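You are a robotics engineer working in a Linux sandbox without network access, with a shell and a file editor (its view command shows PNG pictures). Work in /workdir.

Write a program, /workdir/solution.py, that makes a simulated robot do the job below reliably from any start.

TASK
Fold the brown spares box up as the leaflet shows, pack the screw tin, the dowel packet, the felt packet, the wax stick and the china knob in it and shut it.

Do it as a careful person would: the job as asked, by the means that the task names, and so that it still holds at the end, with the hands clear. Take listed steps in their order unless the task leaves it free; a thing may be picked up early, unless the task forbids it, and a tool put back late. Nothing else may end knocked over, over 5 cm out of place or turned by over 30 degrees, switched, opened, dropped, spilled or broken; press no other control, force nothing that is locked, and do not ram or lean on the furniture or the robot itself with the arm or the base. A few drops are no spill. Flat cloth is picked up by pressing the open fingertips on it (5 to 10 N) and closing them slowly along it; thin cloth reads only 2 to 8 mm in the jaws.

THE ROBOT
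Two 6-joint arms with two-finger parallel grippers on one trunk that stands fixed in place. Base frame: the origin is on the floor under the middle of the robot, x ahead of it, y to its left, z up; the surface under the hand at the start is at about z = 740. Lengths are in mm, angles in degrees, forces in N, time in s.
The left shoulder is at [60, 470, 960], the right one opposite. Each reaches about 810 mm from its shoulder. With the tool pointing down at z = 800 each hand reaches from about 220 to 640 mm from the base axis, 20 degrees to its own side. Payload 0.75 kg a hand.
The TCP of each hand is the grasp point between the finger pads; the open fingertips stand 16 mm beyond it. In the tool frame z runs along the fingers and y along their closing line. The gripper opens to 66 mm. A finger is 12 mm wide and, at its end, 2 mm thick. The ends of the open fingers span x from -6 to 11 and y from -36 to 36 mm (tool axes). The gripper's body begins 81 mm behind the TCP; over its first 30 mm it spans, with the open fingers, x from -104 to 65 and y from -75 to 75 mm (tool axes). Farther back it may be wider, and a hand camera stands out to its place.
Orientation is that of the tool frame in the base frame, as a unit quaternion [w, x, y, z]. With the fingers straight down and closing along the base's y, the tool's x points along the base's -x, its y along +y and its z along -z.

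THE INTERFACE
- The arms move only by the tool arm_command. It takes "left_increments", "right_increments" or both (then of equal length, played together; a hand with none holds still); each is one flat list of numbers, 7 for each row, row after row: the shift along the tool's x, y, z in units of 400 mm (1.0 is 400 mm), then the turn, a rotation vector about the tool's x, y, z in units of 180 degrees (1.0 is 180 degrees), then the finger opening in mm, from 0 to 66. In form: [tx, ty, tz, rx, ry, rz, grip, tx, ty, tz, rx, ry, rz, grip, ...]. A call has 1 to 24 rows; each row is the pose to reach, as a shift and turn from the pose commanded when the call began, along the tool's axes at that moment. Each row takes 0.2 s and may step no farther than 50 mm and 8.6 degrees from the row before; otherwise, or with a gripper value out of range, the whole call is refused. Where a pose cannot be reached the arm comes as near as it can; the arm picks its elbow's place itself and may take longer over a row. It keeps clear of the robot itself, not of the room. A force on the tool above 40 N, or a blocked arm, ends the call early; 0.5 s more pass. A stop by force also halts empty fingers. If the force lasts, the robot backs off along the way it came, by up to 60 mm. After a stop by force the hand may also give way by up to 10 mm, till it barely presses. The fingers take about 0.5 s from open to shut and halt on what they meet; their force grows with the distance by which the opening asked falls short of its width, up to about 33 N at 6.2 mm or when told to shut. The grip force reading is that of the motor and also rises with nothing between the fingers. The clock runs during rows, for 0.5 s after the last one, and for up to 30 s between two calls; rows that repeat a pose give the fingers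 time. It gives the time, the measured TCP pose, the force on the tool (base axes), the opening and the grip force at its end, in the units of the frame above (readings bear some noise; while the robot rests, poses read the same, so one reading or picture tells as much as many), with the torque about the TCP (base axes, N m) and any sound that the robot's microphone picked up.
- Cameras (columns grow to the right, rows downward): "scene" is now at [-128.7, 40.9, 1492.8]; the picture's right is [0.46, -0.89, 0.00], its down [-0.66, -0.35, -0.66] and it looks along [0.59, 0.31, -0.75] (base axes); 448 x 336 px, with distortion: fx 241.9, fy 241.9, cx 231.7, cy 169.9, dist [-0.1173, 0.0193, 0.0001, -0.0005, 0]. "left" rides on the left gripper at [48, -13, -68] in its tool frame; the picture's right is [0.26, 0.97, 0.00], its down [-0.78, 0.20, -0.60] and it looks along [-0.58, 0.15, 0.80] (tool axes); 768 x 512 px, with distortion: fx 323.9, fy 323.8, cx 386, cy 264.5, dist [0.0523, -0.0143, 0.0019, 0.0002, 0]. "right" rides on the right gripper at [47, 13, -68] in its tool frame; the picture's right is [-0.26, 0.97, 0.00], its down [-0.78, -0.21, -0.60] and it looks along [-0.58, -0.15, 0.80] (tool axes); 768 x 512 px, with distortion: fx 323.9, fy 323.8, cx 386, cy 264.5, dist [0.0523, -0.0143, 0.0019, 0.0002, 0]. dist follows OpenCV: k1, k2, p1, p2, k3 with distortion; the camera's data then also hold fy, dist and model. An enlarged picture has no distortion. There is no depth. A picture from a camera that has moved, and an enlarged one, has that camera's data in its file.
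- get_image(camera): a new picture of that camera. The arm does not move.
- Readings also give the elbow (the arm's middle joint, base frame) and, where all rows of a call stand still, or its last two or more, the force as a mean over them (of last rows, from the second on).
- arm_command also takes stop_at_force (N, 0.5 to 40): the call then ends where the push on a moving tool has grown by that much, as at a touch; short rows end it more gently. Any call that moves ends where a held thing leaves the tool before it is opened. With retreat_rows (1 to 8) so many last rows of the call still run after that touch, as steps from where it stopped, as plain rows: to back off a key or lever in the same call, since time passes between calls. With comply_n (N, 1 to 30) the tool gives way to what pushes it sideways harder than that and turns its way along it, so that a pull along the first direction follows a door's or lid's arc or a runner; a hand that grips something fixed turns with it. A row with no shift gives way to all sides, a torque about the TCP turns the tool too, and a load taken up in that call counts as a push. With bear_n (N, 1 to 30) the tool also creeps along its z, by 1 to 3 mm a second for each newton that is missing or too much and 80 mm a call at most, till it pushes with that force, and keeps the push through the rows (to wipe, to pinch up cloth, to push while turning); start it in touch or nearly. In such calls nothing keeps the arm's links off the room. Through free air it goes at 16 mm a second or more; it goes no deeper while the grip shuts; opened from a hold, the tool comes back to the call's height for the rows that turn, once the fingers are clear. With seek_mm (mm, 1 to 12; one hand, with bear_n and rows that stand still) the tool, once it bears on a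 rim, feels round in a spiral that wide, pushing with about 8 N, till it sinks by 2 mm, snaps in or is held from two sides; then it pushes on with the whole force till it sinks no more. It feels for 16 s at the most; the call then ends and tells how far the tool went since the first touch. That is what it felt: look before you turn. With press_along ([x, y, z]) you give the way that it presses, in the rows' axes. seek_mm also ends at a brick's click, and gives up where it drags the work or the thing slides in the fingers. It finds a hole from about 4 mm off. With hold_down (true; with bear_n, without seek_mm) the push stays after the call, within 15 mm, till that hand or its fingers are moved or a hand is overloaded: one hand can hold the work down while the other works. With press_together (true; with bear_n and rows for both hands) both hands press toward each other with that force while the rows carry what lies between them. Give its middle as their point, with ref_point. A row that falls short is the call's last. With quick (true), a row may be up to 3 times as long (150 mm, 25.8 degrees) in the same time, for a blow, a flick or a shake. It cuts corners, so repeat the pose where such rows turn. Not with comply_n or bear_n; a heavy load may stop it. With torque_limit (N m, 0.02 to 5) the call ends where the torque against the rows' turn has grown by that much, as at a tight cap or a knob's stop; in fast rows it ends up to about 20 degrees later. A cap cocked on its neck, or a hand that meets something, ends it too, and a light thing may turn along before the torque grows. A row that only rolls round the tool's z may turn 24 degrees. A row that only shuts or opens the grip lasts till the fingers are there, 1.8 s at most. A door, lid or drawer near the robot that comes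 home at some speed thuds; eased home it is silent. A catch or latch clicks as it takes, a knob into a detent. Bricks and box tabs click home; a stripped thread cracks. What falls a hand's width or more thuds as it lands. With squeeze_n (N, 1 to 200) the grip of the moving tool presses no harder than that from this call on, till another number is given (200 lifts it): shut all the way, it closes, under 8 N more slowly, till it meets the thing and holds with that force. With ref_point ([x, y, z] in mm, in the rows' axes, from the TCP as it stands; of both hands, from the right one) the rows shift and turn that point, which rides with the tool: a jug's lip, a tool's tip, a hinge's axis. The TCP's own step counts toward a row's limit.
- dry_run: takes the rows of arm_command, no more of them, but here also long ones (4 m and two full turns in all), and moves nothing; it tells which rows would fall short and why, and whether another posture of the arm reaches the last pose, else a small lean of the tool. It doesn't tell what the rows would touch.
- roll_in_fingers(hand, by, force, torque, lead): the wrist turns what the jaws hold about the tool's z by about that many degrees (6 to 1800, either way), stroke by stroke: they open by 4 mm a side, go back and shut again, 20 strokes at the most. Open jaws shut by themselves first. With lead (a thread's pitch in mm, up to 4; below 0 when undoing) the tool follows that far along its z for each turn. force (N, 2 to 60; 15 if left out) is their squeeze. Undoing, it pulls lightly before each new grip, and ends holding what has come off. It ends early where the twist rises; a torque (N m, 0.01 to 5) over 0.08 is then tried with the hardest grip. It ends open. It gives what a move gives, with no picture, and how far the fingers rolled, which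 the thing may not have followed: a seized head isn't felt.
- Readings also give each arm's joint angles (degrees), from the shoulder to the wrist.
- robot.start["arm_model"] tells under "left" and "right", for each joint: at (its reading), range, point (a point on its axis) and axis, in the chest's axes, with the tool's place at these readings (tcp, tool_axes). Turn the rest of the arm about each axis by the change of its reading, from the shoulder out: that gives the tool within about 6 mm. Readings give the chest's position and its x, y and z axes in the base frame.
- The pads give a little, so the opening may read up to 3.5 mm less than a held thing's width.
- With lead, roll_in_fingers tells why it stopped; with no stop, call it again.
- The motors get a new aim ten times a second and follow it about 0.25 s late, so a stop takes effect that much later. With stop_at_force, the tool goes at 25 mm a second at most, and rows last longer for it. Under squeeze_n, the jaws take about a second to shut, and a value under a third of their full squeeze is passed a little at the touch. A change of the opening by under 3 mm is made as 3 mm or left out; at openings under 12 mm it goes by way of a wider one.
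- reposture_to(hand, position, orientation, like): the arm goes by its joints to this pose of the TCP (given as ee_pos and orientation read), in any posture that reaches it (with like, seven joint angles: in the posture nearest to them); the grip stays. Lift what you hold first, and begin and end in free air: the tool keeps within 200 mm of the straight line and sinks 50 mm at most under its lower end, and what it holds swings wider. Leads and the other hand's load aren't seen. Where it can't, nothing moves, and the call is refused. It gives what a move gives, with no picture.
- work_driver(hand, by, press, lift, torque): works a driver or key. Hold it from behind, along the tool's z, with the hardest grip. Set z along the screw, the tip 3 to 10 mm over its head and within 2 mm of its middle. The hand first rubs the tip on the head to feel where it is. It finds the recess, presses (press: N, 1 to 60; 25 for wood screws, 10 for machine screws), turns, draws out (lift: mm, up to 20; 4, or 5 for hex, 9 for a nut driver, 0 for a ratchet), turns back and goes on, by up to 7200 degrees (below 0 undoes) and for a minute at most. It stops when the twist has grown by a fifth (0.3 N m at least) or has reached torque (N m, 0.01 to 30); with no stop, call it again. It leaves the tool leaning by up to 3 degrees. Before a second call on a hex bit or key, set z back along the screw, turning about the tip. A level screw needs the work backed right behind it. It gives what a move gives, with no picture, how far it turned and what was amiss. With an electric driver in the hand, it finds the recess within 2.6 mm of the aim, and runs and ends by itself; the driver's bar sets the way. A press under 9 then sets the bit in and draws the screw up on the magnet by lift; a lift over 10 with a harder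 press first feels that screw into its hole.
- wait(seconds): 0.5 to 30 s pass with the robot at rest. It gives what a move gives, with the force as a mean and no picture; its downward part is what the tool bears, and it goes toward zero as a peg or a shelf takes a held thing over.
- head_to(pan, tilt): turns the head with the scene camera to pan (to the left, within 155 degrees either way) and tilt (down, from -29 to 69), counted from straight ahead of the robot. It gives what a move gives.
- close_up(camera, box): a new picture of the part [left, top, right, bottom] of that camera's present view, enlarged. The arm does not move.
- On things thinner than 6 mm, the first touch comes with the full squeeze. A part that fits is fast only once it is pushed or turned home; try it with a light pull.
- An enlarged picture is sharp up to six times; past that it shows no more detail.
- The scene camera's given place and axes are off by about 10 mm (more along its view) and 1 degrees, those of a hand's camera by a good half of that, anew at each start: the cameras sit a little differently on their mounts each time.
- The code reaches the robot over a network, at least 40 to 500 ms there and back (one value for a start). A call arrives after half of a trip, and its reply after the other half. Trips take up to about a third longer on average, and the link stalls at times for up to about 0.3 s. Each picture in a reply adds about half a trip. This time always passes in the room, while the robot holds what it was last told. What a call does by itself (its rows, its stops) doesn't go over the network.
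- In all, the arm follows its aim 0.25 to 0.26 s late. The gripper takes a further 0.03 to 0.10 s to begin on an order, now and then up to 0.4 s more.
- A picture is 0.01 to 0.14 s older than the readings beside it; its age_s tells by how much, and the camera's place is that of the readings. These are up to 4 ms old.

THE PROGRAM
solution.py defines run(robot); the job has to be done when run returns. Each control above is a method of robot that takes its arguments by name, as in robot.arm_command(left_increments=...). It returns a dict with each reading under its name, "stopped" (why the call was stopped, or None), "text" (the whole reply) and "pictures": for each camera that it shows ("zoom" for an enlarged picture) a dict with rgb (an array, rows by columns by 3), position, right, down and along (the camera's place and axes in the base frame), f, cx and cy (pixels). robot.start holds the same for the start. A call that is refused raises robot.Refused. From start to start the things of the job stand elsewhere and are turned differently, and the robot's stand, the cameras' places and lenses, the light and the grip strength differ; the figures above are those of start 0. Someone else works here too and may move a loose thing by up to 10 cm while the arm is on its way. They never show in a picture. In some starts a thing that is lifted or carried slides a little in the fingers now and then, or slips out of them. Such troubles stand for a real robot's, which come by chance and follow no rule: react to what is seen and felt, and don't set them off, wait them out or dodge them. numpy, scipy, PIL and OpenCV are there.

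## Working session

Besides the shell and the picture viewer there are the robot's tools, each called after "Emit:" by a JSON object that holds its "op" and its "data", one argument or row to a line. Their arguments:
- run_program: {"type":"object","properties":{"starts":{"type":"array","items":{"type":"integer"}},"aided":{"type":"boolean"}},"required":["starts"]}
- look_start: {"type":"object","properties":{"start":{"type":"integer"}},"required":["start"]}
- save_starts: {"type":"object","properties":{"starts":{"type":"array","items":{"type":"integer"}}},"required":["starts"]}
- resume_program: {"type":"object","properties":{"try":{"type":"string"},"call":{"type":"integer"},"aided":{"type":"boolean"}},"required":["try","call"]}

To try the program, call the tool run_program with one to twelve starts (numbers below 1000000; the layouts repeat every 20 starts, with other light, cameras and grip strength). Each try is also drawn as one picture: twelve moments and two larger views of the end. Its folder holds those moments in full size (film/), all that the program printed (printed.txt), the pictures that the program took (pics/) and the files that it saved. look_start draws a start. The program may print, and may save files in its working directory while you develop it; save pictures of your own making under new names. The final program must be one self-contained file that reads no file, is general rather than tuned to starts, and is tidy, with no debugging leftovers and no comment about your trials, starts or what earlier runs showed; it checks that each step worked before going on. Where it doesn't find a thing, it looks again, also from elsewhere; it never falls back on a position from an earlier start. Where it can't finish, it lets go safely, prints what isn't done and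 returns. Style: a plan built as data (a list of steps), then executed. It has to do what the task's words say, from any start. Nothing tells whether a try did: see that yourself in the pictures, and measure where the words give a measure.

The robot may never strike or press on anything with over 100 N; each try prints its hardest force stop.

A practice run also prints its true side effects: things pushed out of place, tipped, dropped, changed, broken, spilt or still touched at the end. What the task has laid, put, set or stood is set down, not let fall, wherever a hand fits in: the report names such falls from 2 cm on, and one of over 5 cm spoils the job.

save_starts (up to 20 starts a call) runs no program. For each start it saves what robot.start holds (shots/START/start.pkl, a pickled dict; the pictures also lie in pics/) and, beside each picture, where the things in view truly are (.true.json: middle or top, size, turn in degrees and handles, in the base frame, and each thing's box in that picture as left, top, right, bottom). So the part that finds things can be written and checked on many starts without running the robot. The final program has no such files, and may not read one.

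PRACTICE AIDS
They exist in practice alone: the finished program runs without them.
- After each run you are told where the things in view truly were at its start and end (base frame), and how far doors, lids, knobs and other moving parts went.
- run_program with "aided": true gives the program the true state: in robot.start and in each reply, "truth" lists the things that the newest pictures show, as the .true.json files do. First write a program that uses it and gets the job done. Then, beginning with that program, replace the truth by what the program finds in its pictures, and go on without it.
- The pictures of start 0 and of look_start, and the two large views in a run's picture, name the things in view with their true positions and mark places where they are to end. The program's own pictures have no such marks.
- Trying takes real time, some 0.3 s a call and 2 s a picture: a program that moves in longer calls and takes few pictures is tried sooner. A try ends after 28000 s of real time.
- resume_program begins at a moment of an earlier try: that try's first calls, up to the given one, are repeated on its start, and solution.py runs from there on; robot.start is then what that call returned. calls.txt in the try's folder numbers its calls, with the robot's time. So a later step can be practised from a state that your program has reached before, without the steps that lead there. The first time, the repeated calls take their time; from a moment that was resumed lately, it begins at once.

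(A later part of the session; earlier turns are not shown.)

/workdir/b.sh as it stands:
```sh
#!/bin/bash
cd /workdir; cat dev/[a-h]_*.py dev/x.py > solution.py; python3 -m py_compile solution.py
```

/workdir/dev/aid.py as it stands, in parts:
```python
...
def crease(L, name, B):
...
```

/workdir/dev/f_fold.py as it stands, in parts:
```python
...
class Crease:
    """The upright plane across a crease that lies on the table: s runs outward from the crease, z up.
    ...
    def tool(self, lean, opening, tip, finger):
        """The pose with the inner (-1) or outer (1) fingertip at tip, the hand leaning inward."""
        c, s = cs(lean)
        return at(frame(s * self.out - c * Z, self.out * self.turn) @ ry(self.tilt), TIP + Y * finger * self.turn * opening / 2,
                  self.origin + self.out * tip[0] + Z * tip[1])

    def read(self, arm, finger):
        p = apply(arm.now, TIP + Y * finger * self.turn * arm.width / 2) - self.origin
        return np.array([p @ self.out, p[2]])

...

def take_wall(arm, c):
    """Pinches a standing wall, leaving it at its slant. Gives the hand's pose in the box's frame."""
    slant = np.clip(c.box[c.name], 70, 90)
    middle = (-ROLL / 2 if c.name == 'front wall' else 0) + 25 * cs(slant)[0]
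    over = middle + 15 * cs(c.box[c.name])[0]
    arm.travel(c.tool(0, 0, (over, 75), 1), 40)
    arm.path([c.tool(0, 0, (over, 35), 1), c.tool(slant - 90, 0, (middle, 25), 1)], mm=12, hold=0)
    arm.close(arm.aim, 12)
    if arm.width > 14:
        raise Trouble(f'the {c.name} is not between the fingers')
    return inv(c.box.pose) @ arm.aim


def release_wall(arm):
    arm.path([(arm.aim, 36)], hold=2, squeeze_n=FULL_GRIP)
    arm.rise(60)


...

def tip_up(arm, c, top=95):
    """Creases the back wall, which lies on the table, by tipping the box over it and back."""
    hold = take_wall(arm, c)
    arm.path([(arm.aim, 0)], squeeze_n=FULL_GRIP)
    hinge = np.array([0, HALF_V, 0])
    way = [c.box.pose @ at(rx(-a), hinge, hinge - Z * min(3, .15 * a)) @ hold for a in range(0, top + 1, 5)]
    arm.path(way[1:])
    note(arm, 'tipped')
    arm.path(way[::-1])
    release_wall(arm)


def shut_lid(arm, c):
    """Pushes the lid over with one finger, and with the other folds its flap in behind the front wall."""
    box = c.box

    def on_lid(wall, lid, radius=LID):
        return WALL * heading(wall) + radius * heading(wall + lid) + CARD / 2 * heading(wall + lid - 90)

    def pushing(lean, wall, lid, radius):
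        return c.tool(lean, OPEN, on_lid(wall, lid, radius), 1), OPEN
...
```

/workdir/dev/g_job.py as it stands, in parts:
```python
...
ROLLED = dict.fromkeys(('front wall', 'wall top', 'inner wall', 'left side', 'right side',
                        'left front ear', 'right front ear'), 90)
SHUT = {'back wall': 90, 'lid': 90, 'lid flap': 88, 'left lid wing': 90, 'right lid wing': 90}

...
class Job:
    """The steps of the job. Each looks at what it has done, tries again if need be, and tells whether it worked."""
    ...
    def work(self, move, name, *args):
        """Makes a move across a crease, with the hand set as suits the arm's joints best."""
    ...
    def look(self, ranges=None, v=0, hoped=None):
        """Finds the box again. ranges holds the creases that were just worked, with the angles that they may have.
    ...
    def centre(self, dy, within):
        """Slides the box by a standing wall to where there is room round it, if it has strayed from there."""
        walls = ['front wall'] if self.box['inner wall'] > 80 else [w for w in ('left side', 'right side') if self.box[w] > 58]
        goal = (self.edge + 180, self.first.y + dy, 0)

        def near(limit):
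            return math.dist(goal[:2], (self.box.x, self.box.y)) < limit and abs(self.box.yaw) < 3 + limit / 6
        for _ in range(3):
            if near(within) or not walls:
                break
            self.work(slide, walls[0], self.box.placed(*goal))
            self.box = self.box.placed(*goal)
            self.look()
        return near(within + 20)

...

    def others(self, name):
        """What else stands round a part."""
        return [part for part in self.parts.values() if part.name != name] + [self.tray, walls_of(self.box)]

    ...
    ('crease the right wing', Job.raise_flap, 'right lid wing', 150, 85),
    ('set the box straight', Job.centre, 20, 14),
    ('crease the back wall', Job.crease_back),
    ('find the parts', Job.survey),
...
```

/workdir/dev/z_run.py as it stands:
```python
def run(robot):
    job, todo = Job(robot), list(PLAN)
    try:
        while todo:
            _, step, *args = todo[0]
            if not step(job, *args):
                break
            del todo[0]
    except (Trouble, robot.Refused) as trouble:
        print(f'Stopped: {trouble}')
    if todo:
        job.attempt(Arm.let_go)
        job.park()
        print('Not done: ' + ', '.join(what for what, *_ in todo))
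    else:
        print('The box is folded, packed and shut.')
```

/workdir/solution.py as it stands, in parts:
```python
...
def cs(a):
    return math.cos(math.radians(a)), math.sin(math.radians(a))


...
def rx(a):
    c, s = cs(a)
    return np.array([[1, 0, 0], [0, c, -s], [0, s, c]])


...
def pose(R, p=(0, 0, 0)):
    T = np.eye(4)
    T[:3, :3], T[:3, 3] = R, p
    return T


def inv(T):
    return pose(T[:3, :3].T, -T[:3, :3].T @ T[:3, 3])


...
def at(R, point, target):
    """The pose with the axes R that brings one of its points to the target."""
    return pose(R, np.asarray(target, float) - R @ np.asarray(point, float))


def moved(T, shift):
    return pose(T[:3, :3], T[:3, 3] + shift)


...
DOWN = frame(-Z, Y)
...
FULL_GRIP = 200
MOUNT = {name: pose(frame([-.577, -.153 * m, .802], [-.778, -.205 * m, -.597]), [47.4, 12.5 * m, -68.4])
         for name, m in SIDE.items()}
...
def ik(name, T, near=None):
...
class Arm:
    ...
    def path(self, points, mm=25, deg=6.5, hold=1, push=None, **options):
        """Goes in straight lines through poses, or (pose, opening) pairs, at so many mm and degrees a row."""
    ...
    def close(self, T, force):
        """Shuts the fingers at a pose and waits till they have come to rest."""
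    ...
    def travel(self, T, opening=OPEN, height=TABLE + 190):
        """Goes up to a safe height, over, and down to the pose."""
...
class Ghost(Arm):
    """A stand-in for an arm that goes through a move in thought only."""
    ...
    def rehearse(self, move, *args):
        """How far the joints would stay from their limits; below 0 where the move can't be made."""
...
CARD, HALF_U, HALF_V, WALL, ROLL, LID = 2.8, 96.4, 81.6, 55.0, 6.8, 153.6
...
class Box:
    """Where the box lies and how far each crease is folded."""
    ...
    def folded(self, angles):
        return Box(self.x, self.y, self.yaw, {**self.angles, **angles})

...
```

View /workdir/v/m.png

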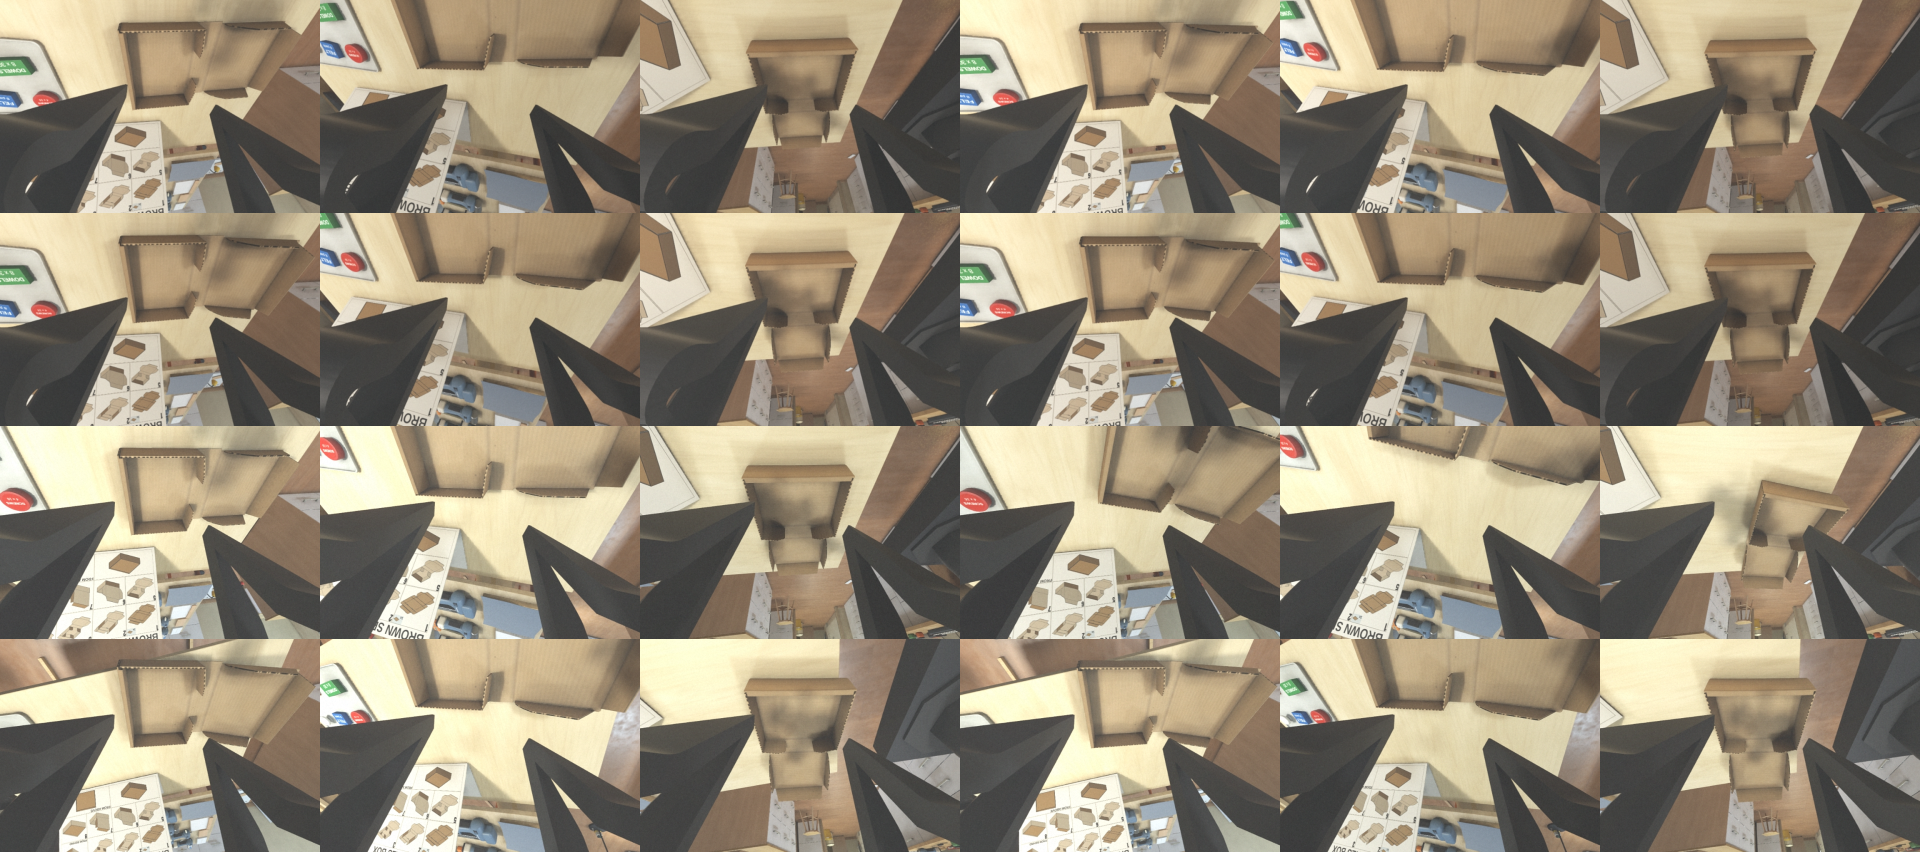

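```bash
cd /workdir; python3 - <<'E'
def sub(p,pairs):
    s=open(p).read()
    for a,b in pairs:
        assert s.count(a)==1,(p,a,s.count(a)); s=s.replace(a,b)
    open(p,'w').write(s)
s=open('dev/f_fold.py').read()
old=s[s.index("def tip_up("):s.index("def shut_lid(")]
new='''def take_ear(arm, c, along=35):
    """Pinches the left back ear, which stands over the back wall's crease."""
    ca, sa = cs(c.box['left back ear'])
    aside = (along * sa - HALF_U) * c.box.pose[:3, 0]
    arm.travel(moved(c.tool(0, 0, (along * ca - 3.4, 75), 1), aside), 30)
    arm.path([moved(c.tool(0, 0, (along * ca - 3.4, 18), 1), aside)], mm=12, hold=0)
    arm.close(arm.aim, 12)
    return inv(c.box.pose) @ arm.aim


def tip_up(arm, c, top):
    """Creases the back wall, which lies on the table, by tipping the box over it and back.

    The box levers the fingers apart, so they take the front wall at its foot, or else an ear right at the crease.
    """
    hold = take_wall(arm, c, 8) if c.name == 'front wall' else take_ear(arm, c)
    arm.path([(arm.aim, 0)], squeeze_n=FULL_GRIP)
    hinge = np.array([0, HALF_V, 0])
    way = [c.box.pose @ at(rx(-a), hinge, hinge - Z * min(3, .15 * a)) @ hold for a in range(0, top + 1, 5)]
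    for i in range(1, len(way), 3):
        arm.path(way[i:i + 3], hold=0)
        note(arm, '.t%d' % (5 * i + 10))
    arm.path(way[::-1])
    release_wall(arm)


'''
sub('dev/f_fold.py',[(old,new),
("def take_wall(arm, c):","def take_wall(arm, c, height=25):"),
("+ 25 * cs(slant)[0]\n","+ height * cs(slant)[0]\n"),("(middle, 25), 1)]","(middle, height), 1)]")])
s=open('dev/g_job.py').read()
old=s[s.index("        for _ in range(3):\n            self.work(tip_up"):s.index("    def others(")]
new='''        for name, top in TIPS:
            self.centre(20, 14)
            self.work(tip_up, name, top)
            self.look({'back wall': (0, 70), 'lid': (-3, 24)})
            if name == 'front wall' and self.box['back wall'] > 18:
                self.work(press_roll, 'front wall')
                return True
        return False

'''
sub('dev/g_job.py',[(old,new),("    ('set the box straight', Job.centre, 20, 14),\n",""),
("SHUT = {","TIPS = [('front wall', 90), ('back wall', 35)] * 2 + [('front wall', 90)]\nSHUT = {")])
E
cat > dev/x.py <<'E'
RESUME=None; STOP=None; VERBOSE=['.t']
_cb=Job.crease_back
def cb(job):
    global TIPS
    if job.first.yaw<-5: TIPS=TIPS[1:]
    return _cb(job)
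PLAN=[(p[0],cb) if p[1] is _cb else p for p in PLAN]
_note=note
def note(arm,tag):
    if tag[:2] not in ('sq','pi'): _note(arm,tag)
    elif arm.robot: print(tag,end=' ')
E
./b.sh; python3 - <<'E'
import sys; sys.path.insert(0,'/workdir')
from solution import *
class A(Arm):
    def __init__(s):
        s.name='left'; s.offset,s.shift,s.mount=np.zeros(6),np.zeros(3),MOUNT['left']; s.way=np.zeros(6); s.extra_press=0; s.carrying=False; s.clicks=0; s.robot=None
        s.q=s.aim_q=s.sent=ik('left',pose(DOWN,(380,300,1000))); s.grip=s.width=66; s.force=np.zeros(3)
for x in (390,425,460):
  for y in (330,380,445):
    b=Box(x,y,0).folded(ROLLED).folded({'left back ear':80}); out=[]
    for n,top in TIPS[:2]:
        out.append([round(float(Ghost(A()).rehearse(tip_up,Crease(b,n,t,0),top))) for t in (1,-1)])
    print(x,y,out)
E
```

```text
390 330 [[-999, 24], [30, -999]]
390 380 [[-999, 19], [30, -999]]
390 445 [[-999, 12], [31, 7]]
425 330 [[-999, 23], [37, -999]]
425 380 [[-999, 18], [37, -999]]
425 445 [[-999, 12], [39, 6]]
460 330 [[-999, 22], [40, -999]]
460 380 [[-999, 18], [39, -999]]
460 445 [[-999, 11], [36, 5]]
```

```bash
cd /workdir; ls; cat dev/x.py; cat b.sh; cat bf.py; wc -l dev/*.py
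```

```text
__pycache__
b.sh
bf.py
calls.sh
dev
flat.pkl
flat2.pkl
geo.py
lib.py
mont.py
off.py
old
pics
rect.py
rect2.py
runs
shots
solution.py
start0
t1.py
t10.py
t11.py
t12.py
t13.py
t14.py
t15.py
t16.py
t17.py
t18.py
t19.py
t2.py
t20.py
t21.py
t22.py
t23.py
t24.py
t25.py
t26.py
t27.py
t28.py
t29.py
t3.py
t30.py
t31.py
t32.py
t33.py
t4.py
t5.py
t6.py
t7.py
t8.py
t9.py
tab.py
v
zm.sh
RESUME=None; STOP=None; VERBOSE=['.t']
_cb=Job.crease_back
def cb(job):
    global TIPS
    if job.first.yaw<-5: TIPS=TIPS[1:]
    return _cb(job)
PLAN=[(p[0],cb) if p[1] is _cb else p for p in PLAN]
_note=note
def note(arm,tag):
    if tag[:2] not in ('sq','pi'): _note(arm,tag)
    elif arm.robot: print(tag,end=' ')
#!/bin/bash
cd /workdir; cat dev/[a-h]_*.py dev/x.py > solution.py; python3 -m py_compile solution.py
import glob,re
s=''.join(open(p).read().rstrip('\n')+'\n\n\n' for p in sorted(glob.glob('/workdir/dev/[a-g]_*.py'))+['/workdir/dev/z_run.py'])
s=re.sub(r'^ *(note|seen|seen_part|stance)\(.*\n','',s,flags=re.M)
s=re.sub(r'\n{4,}','\n\n\n',s).rstrip('\n')+'\n'
open('/workdir/solution.py','w').write(s); compile(s,'s','exec')
print(len(s.splitlines()),'lines; longest',max(map(len,s.splitlines())))
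   128 dev/a_base.py
    85 dev/aid.py
   118 dev/arm.py
   275 dev/b_arm.py
    49 dev/base.py
    81 dev/box.py
   118 dev/c_box.py
   142 dev/d_see.py
     7 dev/e1.py
   152 dev/e_track.py
   138 dev/e_zparts.py
   322 dev/f_fold.py
   129 dev/f_zpack.py
   218 dev/fold.py
   362 dev/g_job.py
   109 dev/h_dev.py
    50 dev/kin.py
    76 dev/vis.py
    11 dev/x.py
    16 dev/z_run.py
  2586 total
```

```bash
cd /workdir; cat dev/f_fold.py
```

```text
# ---------------------------------------------------------------- folding

class Crease:
    """The upright plane across a crease that lies on the table: s runs outward from the crease, z up.

    The hand closes in that plane, turned either way round (1 or -1) and tilted out of it by some degrees.
    """

    def __init__(self, box, name, turn, tilt):
        _, point, way, outline = PANELS[name]
        self.box, self.name, self.turn, self.tilt = box, name, turn, tilt
        self.length = {'wall top': 60.2, 'front wall': 56.4 + ROLL * cs(box['wall top'])[0]}.get(
            name, ((np.array(outline) - point) @ way).max())
        self.deepest = 45 if name == 'wall top' else self.length + 3
        self.out = box.pose[:3, :3] @ (*way, 0)
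        self.origin = apply(box.pose, (point[0], 222 if 'wing' in name else point[1], 5 * abs(cs(tilt)[1])))
        if name in ('wall top', 'front wall', 'lid flap'):
            self.origin += 10 * turn * np.cross(Z, self.out)

    def tool(self, lean, opening, tip, finger):
        """The pose with the inner (-1) or outer (1) fingertip at tip, the hand leaning inward."""
        c, s = cs(lean)
        return at(frame(s * self.out - c * Z, self.out * self.turn) @ ry(self.tilt), TIP + Y * finger * self.turn * opening / 2,
                  self.origin + self.out * tip[0] + Z * tip[1])

    def read(self, arm, finger):
        p = apply(arm.now, TIP + Y * finger * self.turn * arm.width / 2) - self.origin
        return np.array([p @ self.out, p[2]])

    def edge(self, angle, side=1.5):
        """The flap's far edge, so much to the outer side of the card's middle."""
        return self.length * heading(angle) + side * heading(angle - 90)


def touch(arm, crease, lean, tip, finger):
    """Sets one fingertip down lightly and tells the height at which it is read there."""
    arm.path([crease.tool(lean, OPEN, (tip[0], tip[1] + 5), finger)], hold=0)
    arm.path([crease.tool(lean, OPEN, (tip[0], tip[1] - 1), finger)], mm=2, push=-Z * 6, hold=2)
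    return crease.read(arm, finger)[1]


def lift(arm, c, by=42, press=16):
    """Starts a flat flap: one finger pins the card behind the crease, the other takes the flap up by its edge."""
    n = c.length
    arm.travel(c.tool(2, OPEN, (n + 5 - OPEN, 70), -1))
    on_card = touch(arm, c, 2, (n + 1 - OPEN, 1.4), -1)
    arm.path([c.tool(2, OPEN, (n + 1 - OPEN, 7), -1)], hold=0)
    on_table = touch(arm, c, -6, (n + 7, -1.4), 1)
    level = -math.degrees(math.asin(np.clip((on_card - on_table) / OPEN, -.1, .15)))
    arm.path([c.tool(-6, OPEN, (n + 7, on_table + .4), 1)])
    arm.path([c.tool(-6, OPEN, (n - 5, on_table + .4), 1)], mm=2)
    edge = c.read(arm, 1)[0]
    note(arm, '.e%.0f' % (edge - n))
    pin = np.array([edge - OPEN, on_card])
    arm.path([c.tool(lean, OPEN, (edge, on_table), 1) for lean in (-6, level - .4)], deg=2, push=-Z * 8)
    arm.path([(c.tool(level - .4, OPEN - 1, pin, -1), OPEN - 6)], hold=4, squeeze_n=7, push=-Z * 14)
    inside = arm.width + 1 - n
    note(arm, '.closed in%s out%s' % (c.read(arm, -1), c.read(arm, 1) - [n, 0]))

    def leaning(lean, up=0.0, opening=None):
        ca, sa = cs(lean - level)
        span = inside * ca + math.sqrt(max(0, n * n - (inside * sa) ** 2))
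        return c.tool(lean, opening or span, pin + [0, up], -1), opening or span - 6
    arm.path([leaning(level + a) for a in (1, 2, 3.5)], hold=0, push=-Z * press, squeeze_n=7)
    note(arm, '.leant in%s out%s' % (c.read(arm, -1), c.read(arm, 1) - [n, 0]))
    arm.bear([leaning(a) for a in range(3, by + 1, 3)], press)
    arm.wait(2)
    note(arm, 'L')
    arm.path([leaning(by * (1 - .7 * f), 8 * f, OPEN) for f in np.linspace(.1, 1, 6)], hold=0, squeeze_n=FULL_GRIP)
    arm.path([c.tool(0, OPEN, pin + [0, 65], -1)])


def squeeze_plan(c, start, pin, top, most=44):
    """Rows of (flap angle, lean, opening) while the outer finger folds the flap toward the pinning one."""
    height, rows = (c.edge(start) - pin)[1], []
    for angle in np.arange(start, max(start, top) + .1):
        v = c.edge(angle) - pin
        lean = bearing(v) - math.degrees(math.asin(min(1, height / np.linalg.norm(v))))
        if rows and angle > 70 + rows[-1][1]:
            lean = rows[-1][1] + .6
        if rows and lean > most and angle < most + 48:
            break
        lean = min(lean, most)
        across, flare = heading(lean), .098 * (v @ heading(lean + 90))
        if angle < 95 + lean:
            opening = v @ across - flare
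        else:
            opening = (c.edge(angle, 0) - pin) @ heading(angle - 90) / (across @ heading(angle - 90))
        if rows and angle > 100 and (c.edge(angle, -1.5) - pin) @ across < -flare - 1:
            break
        rows.append((angle, lean, opening))
    kept = rows[:1]
    for row in rows[1:]:
        if abs(row[1] - kept[-1][1]) >= 4 or abs(row[2] - kept[-1][2]) >= 3.2:
            kept.append(row)
    return np.array(kept + rows[-1:])


def squeeze(arm, c, start, top):
    """Folds a raised flap on, as far as top where the fingers allow it."""
    edge = c.edge(start)
    inside = OPEN + .098 * edge[1] - edge[0]
    shift = 3 if inside < c.deepest else 0
    pin = np.array([-min(inside - 1, c.deepest), 1.5])
    plan = squeeze_plan(c, start, pin, top if pin[0] < -28 else min(top, 122))
    pin[0] -= shift
    over = edge[0] + 7 - OPEN
    arm.travel(c.tool(-1, OPEN, (over, max(70, edge[1] + 12)), -1))
    arm.path([c.tool(-1, OPEN, (over, max(5, edge[1] - 8)), -1)], mm=15, hold=0)
    arm.path([c.tool(-1, OPEN, pin + [0, 3.5], -1)], mm=4)
    arm.path([c.tool(0, OPEN, pin, -1)], mm=2)
    arm.path([c.tool(0, OPEN, pin, -1)], push=-Z * 16)
    for part, grip in ((plan[plan[:, 0] < 100], 9), (plan[plan[:, 0] >= 100], 20)):
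        arm.bear([(c.tool(lean, w - 2, pin, -1), max(0, w - 3)) for _, lean, w in part], 20, squeeze_n=grip)
    arm.wait(2)
    _, lean, w = plan[-1]
    note(arm, 'sq%.0f' % plan[-1][0])
    arm.path([(c.tool(lean * (1 - .75 * f), w + (OPEN - w) * f, pin, -1), w + (OPEN - w) * f)
              for f in np.linspace(0, 1, 9)], hold=0, push=-Z * 8, squeeze_n=FULL_GRIP)
    arm.path([c.tool(lean * .2, OPEN, pin + [0, 15], -1), c.tool(0, OPEN, (max(-40, pin[0]), 70), -1)])


def ear_plan(box, name, top):
    """Rows of (pose, opening, ear angle) while one finger pins the base and the other sweeps the ear round."""
    side, (_, v0), (_, sv), outline = PANELS[name]
    su, start = np.sign(outline[0][0]), box[name] + np.clip(-box[name], 0, 10)
    turn, to_side = -su * sv, inv(box.panels()[side])

    def polar(radius, angle):
        return np.array([su * (HALF_U - radius * cs(angle)[1]), v0 + sv * radius * cs(angle)[0], 1.5])
    room = min(1, (64.5 - 53 * max(0, cs(box[side])[0])) / 70)
    pinned_at = min(start + min(50, math.degrees(math.asin(room))), 105)
    pin, rows = polar(70, pinned_at), []
    for angle in np.arange(start - 40, 170, 2.0):
        across = polar(np.interp(angle - pinned_at, (10, 50), (46, 44)), angle) - pin
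        opening = np.linalg.norm(across)
        if opening > OPEN and angle > pinned_at:
            break
        if opening > OPEN + 1.5:
            continue
        opening, (c, s) = min(opening, OPEN), cs(2)
        R = frame(s * unit(across) - c * Z, across * turn) @ ry(np.interp(angle, (52, 80), (14, 0)))
        T = box.pose @ at(R, (-1.7, -turn * opening / 2, 16), pin)
        F = apply(to_side @ T, np.concatenate([finger_corners(opening, turn, d)[4:] for d in range(2, 66, 3)]))
        radius = np.hypot(F[:, 2], F[:, 1] - v0)
        pushed = np.degrees(np.arctan2(F[:, 2], sv * (F[:, 1] - v0)) + 1.4 / radius)
        rows.append((T, opening, np.where(in_polygon(outline, np.column_stack([F[:, 0], v0 + sv * radius])), pushed, -99).max()))
        if rows[-1][2] >= top:
            break
    return turn, rows


def sweep_ear(arm, box, name, top, press=22):
    """Folds an ear of a standing side inward, as far as top where the arm allows it."""
    turn, plan = ear_plan(box, name, top)
    plan = list(itertools.takewhile(lambda row: arm.room(row[0]) > 5, plan))
    if not plan:
        raise Trouble(f'the {name} is out of reach')
    kept = plan[:1]
    for row in plan[1:]:
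        if abs(row[1] - kept[-1][1]) >= 3.1 or gap(row[0], kept[-1][0])[1] > 5:
            kept.append(row)
    kept.append(plan[-1])
    T, opening, _ = plan[0]
    aside = T[:3, 1] * turn * [1, 1, 0] * (10 + .9 * np.clip(-box[name], 0, 10))
    arm.travel(moved(T, Z * 70 + aside), opening)
    arm.path([moved(T, Z * 32 + aside), moved(T, Z * 8)], mm=10, hold=0, squeeze_n=FULL_GRIP)
    arm.path([T], mm=3)
    arm.path([T], push=-Z * press)
    arm.bear([row[:2] for row in kept], press)
    arm.wait(2)
    note(arm, 'ear%.0f' % plan[-1][2])
    arm.path([row[:2] for row in kept[::-1] if row[2] > .6 * plan[-1][2] - 15] or [arm.aim], push=-Z * 8, hold=0)
    arm.rise(75)


def roll_over(arm, c, spot=42, drag=10):
    """Draws the front wall upright by the inner wall, turns that down behind the ears and pinches its tabs home."""
    wall = c.box['front wall']
    roof = wall + c.box['wall top'] + c.box['inner wall']

    def on_roof(f):
        slope = roof + (180 - roof) * f
        return WALL * heading(wall + (90 - wall) * f) + spot * heading(slope) + 1.4 * heading(slope - 90) - [drag * f, 0]

    def drawing(f):
        opening = np.interp(f, (.5, .8, 1), (OPEN, 61, 53))
        return c.tool(-22, opening, on_roof(f), -1), opening
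    arm.travel(c.tool(-22, OPEN, on_roof(0) + [10, 20], -1))
    arm.path([c.tool(-22, OPEN, on_roof(0) + [2, 3], -1)], mm=5, squeeze_n=FULL_GRIP)
    arm.path([drawing(f) for f in np.linspace(0, 1, 9)], mm=5, deg=3, hold=2)
    note(arm, '.roof')
    c = copy.copy(c)
    c.origin = c.origin - 5 * c.out

    def turned_down(a):
        tip = np.array([-ROLL, WALL]) + 40 * heading(180 + a) + 1.4 * heading(90 + a)
        span = np.array([2.2, min(36, tip[1])]) - tip
        return c.tool(bearing(span), np.linalg.norm(span), tip, -1), np.linalg.norm(span)
    for a in (10, 20, 35, 50, 65):
        arm.path([turned_down(a - 5), turned_down(a)], mm=5, deg=3, hold=0, push=-Z * (5 if a < 60 else 0))
        note(arm, '.down%d %s' % (a, c.read(arm, -1)))
    pinch_tabs(arm, c)


def pinch_tabs(arm, c):
    """Pinches the two front walls together at their feet till the tabs click into their slots."""
    clicks = arm.clicks
    arm.path([(c.tool(0, 34, (2, z), 1), 34) for z in (12, 4)], mm=5, hold=0, squeeze_n=FULL_GRIP)
    arm.path([(c.tool(0, 26, (2, 4), 1), 24), (c.tool(0, 18, (2, 4), 1), 0)], mm=5, hold=3)
    for _ in range(20):
        if arm.clicks > clicks:
            break
        arm.path([arm.aim], hold=12, squeeze_n=6 if arm.width < 10 else FULL_GRIP)
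    note(arm, 'pinch%d' % _)
    arm.path([(arm.aim, 40)], hold=2, squeeze_n=FULL_GRIP)
    note(arm, 'open')
    arm.rise(90)


def pinch_again(arm, c):
    """Comes down over a double wall that stands already, and pinches it."""
    arm.travel(c.tool(0, 56, (4, 75), 1), 56)
    arm.path([c.tool(0, 56, (4, 14), 1)], mm=10, hold=0)
    pinch_tabs(arm, c)


def press_roll(arm, c):
    """Presses on top of the double wall, so that its tabs drop all the way into their slots."""
    spot = np.array([-ROLL + 1.5, WALL + CARD])
    arm.travel(c.tool(0, 0, spot + [0, 25], 1), 0)
    arm.path([c.tool(0, 0, spot + [0, 2], 1)], mm=6, hold=0, squeeze_n=FULL_GRIP)
    arm.path([c.tool(0, 0, spot - [0, 1], 1)], mm=2, push=-Z * 14, hold=4)
    note(arm, 'press')
    arm.rise(40)


def take_wall(arm, c, height=25):
    """Pinches a standing wall, leaving it at its slant. Gives the hand's pose in the box's frame."""
    slant = np.clip(c.box[c.name], 70, 90)
    middle = (-ROLL / 2 if c.name == 'front wall' else 0) + height * cs(slant)[0]
    over = middle + 15 * cs(c.box[c.name])[0]
    arm.travel(c.tool(0, 0, (over, 75), 1), 40)
    arm.path([c.tool(0, 0, (over, 35), 1), c.tool(slant - 90, 0, (middle, height), 1)], mm=12, hold=0)
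    arm.close(arm.aim, 12)
    if arm.width > 14:
        raise Trouble(f'the {c.name} is not between the fingers')
    return inv(c.box.pose) @ arm.aim


def release_wall(arm):
    arm.path([(arm.aim, 36)], hold=2, squeeze_n=FULL_GRIP)
    arm.rise(60)


def slide(arm, c, goal):
    """Slides the box over the table by one of its walls."""
    hold = take_wall(arm, c)
    arm.path([goal.pose @ hold], mm=15, deg=3)
    release_wall(arm)


def take_ear(arm, c, along=35):
    """Pinches the left back ear, which stands over the back wall's crease."""
    ca, sa = cs(c.box['left back ear'])
    aside = (along * sa - HALF_U) * c.box.pose[:3, 0]
    arm.travel(moved(c.tool(0, 0, (along * ca - 3.4, 75), 1), aside), 30)
    arm.path([moved(c.tool(0, 0, (along * ca - 3.4, 18), 1), aside)], mm=12, hold=0)
    arm.close(arm.aim, 12)
    return inv(c.box.pose) @ arm.aim


def tip_up(arm, c, top):
    """Creases the back wall, which lies on the table, by tipping the box over it and back.

    The box levers the fingers apart, so they take the front wall at its foot, or else an ear right at the crease.
    """
    hold = take_wall(arm, c, 8) if c.name == 'front wall' else take_ear(arm, c)
    arm.path([(arm.aim, 0)], squeeze_n=FULL_GRIP)
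    hinge = np.array([0, HALF_V, 0])
    way = [c.box.pose @ at(rx(-a), hinge, hinge - Z * min(3, .15 * a)) @ hold for a in range(0, top + 1, 5)]
    for i in range(1, len(way), 3):
        arm.path(way[i:i + 3], hold=0)
        note(arm, '.t%d' % (5 * i + 10))
    arm.path(way[::-1])
    release_wall(arm)


def shut_lid(arm, c):
    """Pushes the lid over with one finger, and with the other folds its flap in behind the front wall."""
    box = c.box

    def on_lid(wall, lid, radius=LID):
        return WALL * heading(wall) + radius * heading(wall + lid) + CARD / 2 * heading(wall + lid - 90)

    def pushing(lean, wall, lid, radius):
        return c.tool(lean, OPEN, on_lid(wall, lid, radius), 1), OPEN

    def pinching(lid, flap, radius=132, down=33):
        back = on_lid(90, lid, radius)
        span = back - (on_lid(90, lid) - CARD / 2 * (heading(lid) - heading(lid + flap)) + down * heading(90 + lid + flap))
        opening = min(OPEN, np.linalg.norm(span))
        return c.tool(bearing(span), opening, back, 1), opening

    wall, flap, end = box['back wall'], box['lid flap'], on_lid(box['back wall'], box['lid'])
    arm.travel(c.tool(-15, OPEN, end + [30, 60], 1), height=TABLE + 260)
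    arm.path([c.tool(-20, OPEN, end + [5, -22], 1)], squeeze_n=FULL_GRIP)
    stages = [
        [c.tool(-20, OPEN, on_lid(a, 8) - [8, 18], 1) for a in np.linspace(wall, max(wall, 48), 3)],
        # The lid bends along with the back wall: the push then bears down on the box, which would slide otherwise.
        [pushing(*row, 137) for row in ((-20, 57, 14), (-20, 63, 21), (-18, 69, 27), (-15, 75, 32), (-12, 81, 37))],
        [pushing(-10, 87, 41, 137), pushing(-8, 91, 45, 137)],
        [pushing(-12, 90, 55, 135), pinching(58, flap - 27, 134, 36), pinching(60, flap - 12, 133, 34)],
        [pinching(np.interp(a, (75, 112), (61, 66)), a) for a in (*np.linspace(flap, 112, 7), 112, 112)],
        [pinching(a, 112) for a in (69, 72, 76)],
        [pushing(15, 90, 77, 132)] * 2 + [pushing(8, 90, a, 132) for a in (83, 91, 91, 91)],
    ]
    for points in stages:
        arm.path(points, mm=10, deg=4, hold=0)
        note(arm, '.stage')
    arm.path([moved(arm.aim, Z * 100)], mm=8)
```

Emit:
{"op": "run_program", "data": {
  "starts": [135,121,30,32,123,155,141,150],
  "aided": true
}}

```text
start 135: the program ran to its end; ended at 3000 s after 1699 calls; force stops 0; side effects: none; picture: runs/101_start135/film.png
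truly, at the start (base frame, mm): brown spares box middle [437.0, 340.0, 741.0], turned 16.0 degrees; screw tin middle [521.0, 59.0, 753.0], turned -96.0 degrees; brown spares box inside top [436.0, 341.0, 743.0], turned 16.0 degrees; dowel packet middle [427.0, 44.0, 753.0], turned -90.0 degrees; felt packet middle [511.0, -25.0, 752.0], turned -104.0 degrees; wax stick middle [416.0, -72.0, 752.0], turned -101.0 degrees; china knob middle [505.0, -103.0, 756.0], turned -96.0 degrees; brown spares box left front ear middle [347.0, 203.0, 741.0], turned to -0.0 degrees (shut 90.0, open 0.0); flat grey tray middle [467.0, -19.0, 745.0], turned -96.0 degrees; brown spares box left side middle [317.0, 306.0, 741.0], turned to 0.0 degrees (shut 90.0, open 0.0); brown spares box front wall middle [467.0, 235.0, 741.0], turned to -0.0 degrees (shut 90.0, open 0.0); brown spares box wall top middle [475.0, 205.0, 741.0], turned to -0.0 degrees (shut 90.0, open 0.0); brown spares box inner wall middle [483.0, 176.0, 741.0], turned to -0.0 degrees (shut 90.0, open 0.0); brown spares box left back ear middle [288.0, 410.0, 741.0], turned to 0.0 degrees (shut 90.0, open 0.0)
truly, at the end (base frame, mm): brown spares box back wall middle [454.0, 434.0, 769.0], turned to 87.7 degrees (shut 90.0, open 0.0); brown spares box left lid wing middle [361.0, 357.0, 774.0], turned to 91.4 degrees (shut 90.0, open 0.0); brown spares box lid middle [452.0, 359.0, 796.0], turned to 92.9 degrees (shut 90.0, open 0.0); brown spares box left side middle [356.0, 353.0, 769.0], turned to 89.9 degrees (shut 90.0, open 0.0); brown spares box wall top middle [451.0, 273.0, 796.0], turned to 94.8 degrees (shut 90.0, open 0.0); brown spares box right lid wing middle [544.0, 354.0, 774.0], turned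 to 91.1 degrees (shut 90.0, open 0.0); brown spares box lid flap middle [451.0, 281.0, 772.0], turned to 86.9 degrees (shut 90.0, open 0.0); brown spares box right side middle [549.0, 350.0, 769.0], turned to 89.8 degrees (shut 90.0, open 0.0); brown spares box inner wall middle [451.0, 277.0, 769.0], turned to 84.4 degrees (shut 90.0, open 0.0); brown spares box front wall middle [451.0, 270.0, 769.0], turned to 89.5 degrees (shut 90.0, open 0.0)
truly, parts that move: brown spares box left front ear turns from 90 (shut) to 0 (open) degrees: -0 at the start, -43.7 to 149.4 on the way, 89.6 at the end; brown spares box left side turns from 90 (shut) to 0 (open) degrees: 0 at the start, 0 to 150.8 on the way, 89.9 at the end; brown spares box front wall turns from 90 (shut) to 0 (open) degrees: -0 at the start, -0.2 to 109.2 on the way, 89.5 at the end; brown spares box wall top turns from 90 (shut) to 0 (open) degrees: -0 at the start, -0 to 149.8 on the way, 94.8 at the end; brown spares box inner wall turns from 90 (shut) to 0 (open) degrees: -0 at the start, -2 to 108.6 on the way, 84.4 at the end; brown spares box left back ear turns from 90 (shut) to 0 (open) degrees: 0 at the start, -43.7 to 146.1 on the way, 89.5 at the end; brown spares box back wall turns from 90 (shut) to 0 (open) degrees: -0 at the start, -8.8 to 90.4 on the way, 87.7 at the end; brown spares box left lid wing turns from 90 (shut) to 0 (open) degrees: 0 at the start, 0 to 158.9 on the way, 91.4 at the end

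0@0 
1@1 calibrated 0.85 
2@61 L >rs=19 B-11-1-1| sq73 >rs=27| sq85 >rs=49 B-10-1-1| sq159 >rs=83 B-10-1-1| >| sq164 >rs=91 rfe=-24 rbe=-25 B-16-0-0| >| L >ls=22 B+9+2+1| sq77 >ls=39| sq121 >ls=72| [t0 m13]sq153 >ls=87 lfe=-20 lbe=-20 B+9+0+0| >| 
3@426 ear109 >lbe=51 B+7-3+3| ear148 >ls=78 lbe=85| 
4@493 ear140 >ls=84 lfe=-9 rbe=44 B-55-22-13| >lfe=-17| ear148 >rs=80 rbe=85| 
5@583 ear143 >lfe=81| 
6@618 ear134 >rs=87 rfe=82| 
7@654 L >wt=11 B-0+9-1| sq59 >wt=23| sq74 >wt=34 B-1+15-1| >| sq90 >wt=49| sq150 >wt=88 B-2+8-0| 
8@835 L >fw=22 B-1+10-0| sq76 >fw=32 wt=84| sq91 >lfe=86 fw=50 wt=74| >| sq120 >ls=74 rs=72 lfe=50 rfe=92 fw=55 B-2+22-2| 
9@985 sq95 >ls=85 lfe=94 rfe=87| 
10@1013 sq95 >rs=92 rfe=92| 
11@1041 pinch9 open >ls=90 lfe=90 fw=90 wt=90 iw=90 ERR wt:90/81| press 
12@1081 >| L >lf=14| sq75 >lf=31| sq121 >lf=72| 
13@1205 >| L >llw=31| sq122 >llw=72| sq150 >llw=91| 
14@1326 L >rlw=30| [t5 m25]sq121 >rlw=72| [t5 m22]sq149 >rlw=92| 
15@1433 >lf=78| .t15 w9 F4 y375 (ls=91 rs=91 lfe=90 rfe=90 lbe=84 rbe=84 fw=90 wt=95 iw=86 llw=92 rlw=92 lf=72) .t30 w9 F4 y393 () .t45 w9 F2 y417 () .t60 w9 F4 y447 (lbe=87 rbe=86) .t75 w9 F4 y464 (bw=64) .t90 w9 F7 y493 (bw=84) >bw=25 ld=2 lf=73| press 
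16@1488 sc1.0 do1.0 fe1.0 wa1.0 ch0.9 tr0.8 
17@1501 sc1.0 held48 sc1.0 
18@1525 do1.0 held33 do1.0 
19@1549 rim2.9 fe1.0 wa1.0 ch0.9 tr0.9 fe1.0 held40 fe0.9 
20@1593 wa0.9 held22 wa1.0 
21@1617 ch0.9 held29 ch1.0 
22@1640 rim2.9 tr0.9 
23@1661 >| >bw=87 ld=88 lf=88 B+2-9-0 ERR ld:88/93| 
24@1698 
25@1699

start 121: the program ran to its end; ended at 2453 s after 1669 calls; force stops 0; side effects: none; picture: runs/101_start121/film.png
truly, at the start (base frame, mm): brown spares box middle [451.0, 396.0, 741.0], turned 6.0 degrees; screw tin middle [453.0, 96.0, 753.0], turned -96.0 degrees; brown spares box inside top [451.0, 397.0, 743.0], turned 6.0 degrees; dowel packet middle [359.0, 80.0, 753.0], turned -90.0 degrees; felt packet middle [442.0, 12.0, 752.0], turned -104.0 degrees; wax stick middle [347.0, -35.0, 752.0], turned -101.0 degrees; china knob middle [437.0, -66.0, 756.0], turned -96.0 degrees; flat grey tray middle [399.0, 18.0, 745.0], turned -96.0 degrees; brown spares box front wall middle [463.0, 287.0, 741.0], turned to -0.0 degrees (shut 90.0, open 0.0); brown spares box left side middle [328.0, 383.0, 741.0], turned to 0.0 degrees (shut 90.0, open 0.0); brown spares box left front ear middle [339.0, 276.0, 741.0], turned to -0.0 degrees (shut 90.0, open 0.0); brown spares box wall top middle [466.0, 256.0, 741.0], turned to -0.0 degrees (shut 90.0, open 0.0); brown spares box inner wall middle [469.0, 226.0, 741.0], turned to -0.0 degrees (shut 90.0, open 0.0); brown spares box back wall middle [440.0, 504.0, 741.0], turned to -0.0 degrees (shut 90.0, open 0.0); brown spares box left back ear middle [317.0, 490.0, 741.0], turned to 0.0 degrees (shut 90.0, open 0.0); brown spares box right side middle [575.0, 408.0, 741.0], turned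 to 0.0 degrees (shut 90.0, open 0.0)
truly, at the end (base frame, mm): brown spares box left lid wing middle [359.0, 424.0, 774.0], turned to 88.1 degrees (shut 90.0, open 0.0); brown spares box lid middle [452.0, 426.0, 795.0], turned to 93.3 degrees (shut 90.0, open 0.0); brown spares box left side middle [355.0, 420.0, 769.0], turned to 89.5 degrees (shut 90.0, open 0.0); brown spares box back wall middle [452.0, 502.0, 769.0], turned to 87.8 degrees (shut 90.0, open 0.0); brown spares box wall top middle [451.0, 341.0, 796.0], turned to 90.7 degrees (shut 90.0, open 0.0); brown spares box lid flap middle [451.0, 349.0, 771.0], turned to 86.5 degrees (shut 90.0, open 0.0); brown spares box right lid wing middle [544.0, 423.0, 774.0], turned to 88.5 degrees (shut 90.0, open 0.0); brown spares box front wall middle [451.0, 337.0, 769.0], turned to 89.5 degrees (shut 90.0, open 0.0); brown spares box right side middle [548.0, 419.0, 769.0], turned to 89.5 degrees (shut 90.0, open 0.0)
truly, parts that move: brown spares box front wall turns from 90 (shut) to 0 (open) degrees: -0 at the start, -0.8 to 113.2 on the way, 89.5 at the end; brown spares box left side turns from 90 (shut) to 0 (open) degrees: 0 at the start, 0 to 147.8 on the way, 89.5 at the end; brown spares box left front ear turns from 90 (shut) to 0 (open) degrees: -0 at the start, -31.1 to 152.7 on the way, 89.6 at the end; brown spares box wall top turns from 90 (shut) to 0 (open) degrees: -0 at the start, -0 to 147.4 on the way, 90.7 at the end; brown spares box inner wall turns from 90 (shut) to 0 (open) degrees: -0 at the start, -1.3 to 108.6 on the way, 88.6 at the end; brown spares box back wall turns from 90 (shut) to 0 (open) degrees: -0 at the start, -1.9 to 90.4 on the way, 87.8 at the end;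 brown spares box left back ear turns from 90 (shut) to 0 (open) degrees: 0 at the start, -31 to 142.3 on the way, 89.5 at the end; brown spares box right side turns from 90 (shut) to 0 (open) degrees: 0 at the start, 0 to 151.4 on the way, 89.5 at the end

0@0 
1@1 calibrated 0.98 
2@55 L >ls=22 B+10+3+1| sq77 >ls=35 B+12+2+1| sq122 >ls=70| >| sq153 >ls=85 lfe=-13 lbe=-13 B+12-1+0| [t0 m13]L >rs=19 B-12+0-1| sq73 >rs=33 B-18+3-1| [t5 m25]sq121 >rs=70| [t5 m23]sq163 >rs=87 rfe=-9 rbe=-9 B-18+2-1| >| [t5 m25]sq165 >rs=90 rfe=-17 rbe=-17 B-18-2-1| 
3@400 ear146 >ls=73 lbe=80| 
4@436 ear147 >rs=84 rbe=83| 
5@472 ear133 >ls=77 lfe=78| 
6@507 ear142 >rfe=81| 
7@542 L >wt=11 B+0+9-1| sq59 >wt=15 B-2+13-0| >| sq65 >wt=23| sq74 >wt=28| sq82 >wt=43| sq122 >wt=65| sq150 >wt=86| 
8@783 >| L >lfe=74 fw=18 B-1+17-1| sq70 >lfe=78 fw=30| sq88 >lfe=95 fw=46 wt=72| sq119 >ls=66 rs=75 lfe=101 rfe=85 rbe=77 fw=59 B+3+13-0 q0.67 ERR  xy3,0| 
9@934 sq95 >ls=82 lfe=89 rfe=90 rbe=81| sq94 >ls=82| 
10@989 sq95 >ls=86 rs=90| 
11@1017 pinch2 open >ls=90 fw=90 wt=90 iw=90 ERR wt:90/81| press 
12@1050 >| L >lf=14 B+0-10+0| sq75 >lf=37| sq121 >lf=70| 
13@1172 >| L >llw=29| sq121 >llw=69| [t0 m14]sq149 >llw=88| 
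14@1293 [t0 m14]L >rlw=18| sq81 >rlw=43| sq149 >rlw=89| 
15@1395 >| [t0 m12].t15 w9 F3 y435 (ls=90 rs=90 lfe=90 rfe=90 lbe=79 rbe=81 fw=90 wt=95 iw=86 llw=88 rlw=88 lf=69) .t30 w9 F3 y453 () .t45 w9 F10 y477 () .t60 w10 F20 y504 (wt=89 iw=92) .t75 w9 F5 y524 (lbe=88 bw=65) .t90 w9 F7 y553 (bw=84) >bw=28 ld=4| press 
16@1449 sc1.0 do1.0 fe1.0 wa1.0 ch0.4 ERR177 tr1.0 sc1.0 do1.0 fe1.0 wa1.0 ch0.7 tr1.0 
17@1470 sc0.9 held48 sc1.0 
18@1494 do1.0 held33 do1.0 
19@1518 fe1.0 held39 fe1.0 
20@1542 wa0.9 held21 wa1.0 
21@1566 rim2.6 ch0.8 tr1.0 ch0.8 held29 ch1.0 
22@1610 rim2.6 tr0.9 
23@1631 >| >bw=87 ld=88 lf=88 ERR ld:88/93| 
24@1668 
25@1669

start 30: the program ran to its end; ended at 2449 s after 1609 calls; force stops 1, the hardest at 40 N; side effects: none; picture: runs/101_start30/film.png
truly, at the start (base frame, mm): brown spares box middle [448.0, 405.0, 741.0], turned -8.0 degrees; screw tin middle [403.0, -66.0, 753.0], turned 92.0 degrees; brown spares box inside top [448.0, 407.0, 743.0], turned -8.0 degrees; dowel packet middle [495.0, -38.0, 753.0], turned 98.0 degrees; felt packet middle [403.0, 19.0, 752.0], turned 84.0 degrees; wax stick middle [491.0, 78.0, 752.0], turned 87.0 degrees; china knob middle [398.0, 97.0, 756.0], turned 92.0 degrees; flat grey tray middle [447.0, 18.0, 745.0], turned 92.0 degrees; brown spares box front wall middle [432.0, 297.0, 741.0], turned to -0.0 degrees (shut 90.0, open 0.0); brown spares box left side middle [325.0, 423.0, 741.0], turned to 0.0 degrees (shut 90.0, open 0.0); brown spares box wall top middle [427.0, 266.0, 741.0], turned to -0.0 degrees (shut 90.0, open 0.0); brown spares box left front ear middle [309.0, 317.0, 741.0], turned to -0.0 degrees (shut 90.0, open 0.0); brown spares box inner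 wall middle [423.0, 236.0, 741.0], turned to -0.0 degrees (shut 90.0, open 0.0); brown spares box back wall middle [464.0, 513.0, 741.0], turned to -0.0 degrees (shut 90.0, open 0.0); brown spares box right side middle [571.0, 387.0, 741.0], turned to 0.0 degrees (shut 90.0, open 0.0); brown spares box left back ear middle [341.0, 530.0, 741.0], turned to 0.0 degrees (shut 90.0, open 0.0)
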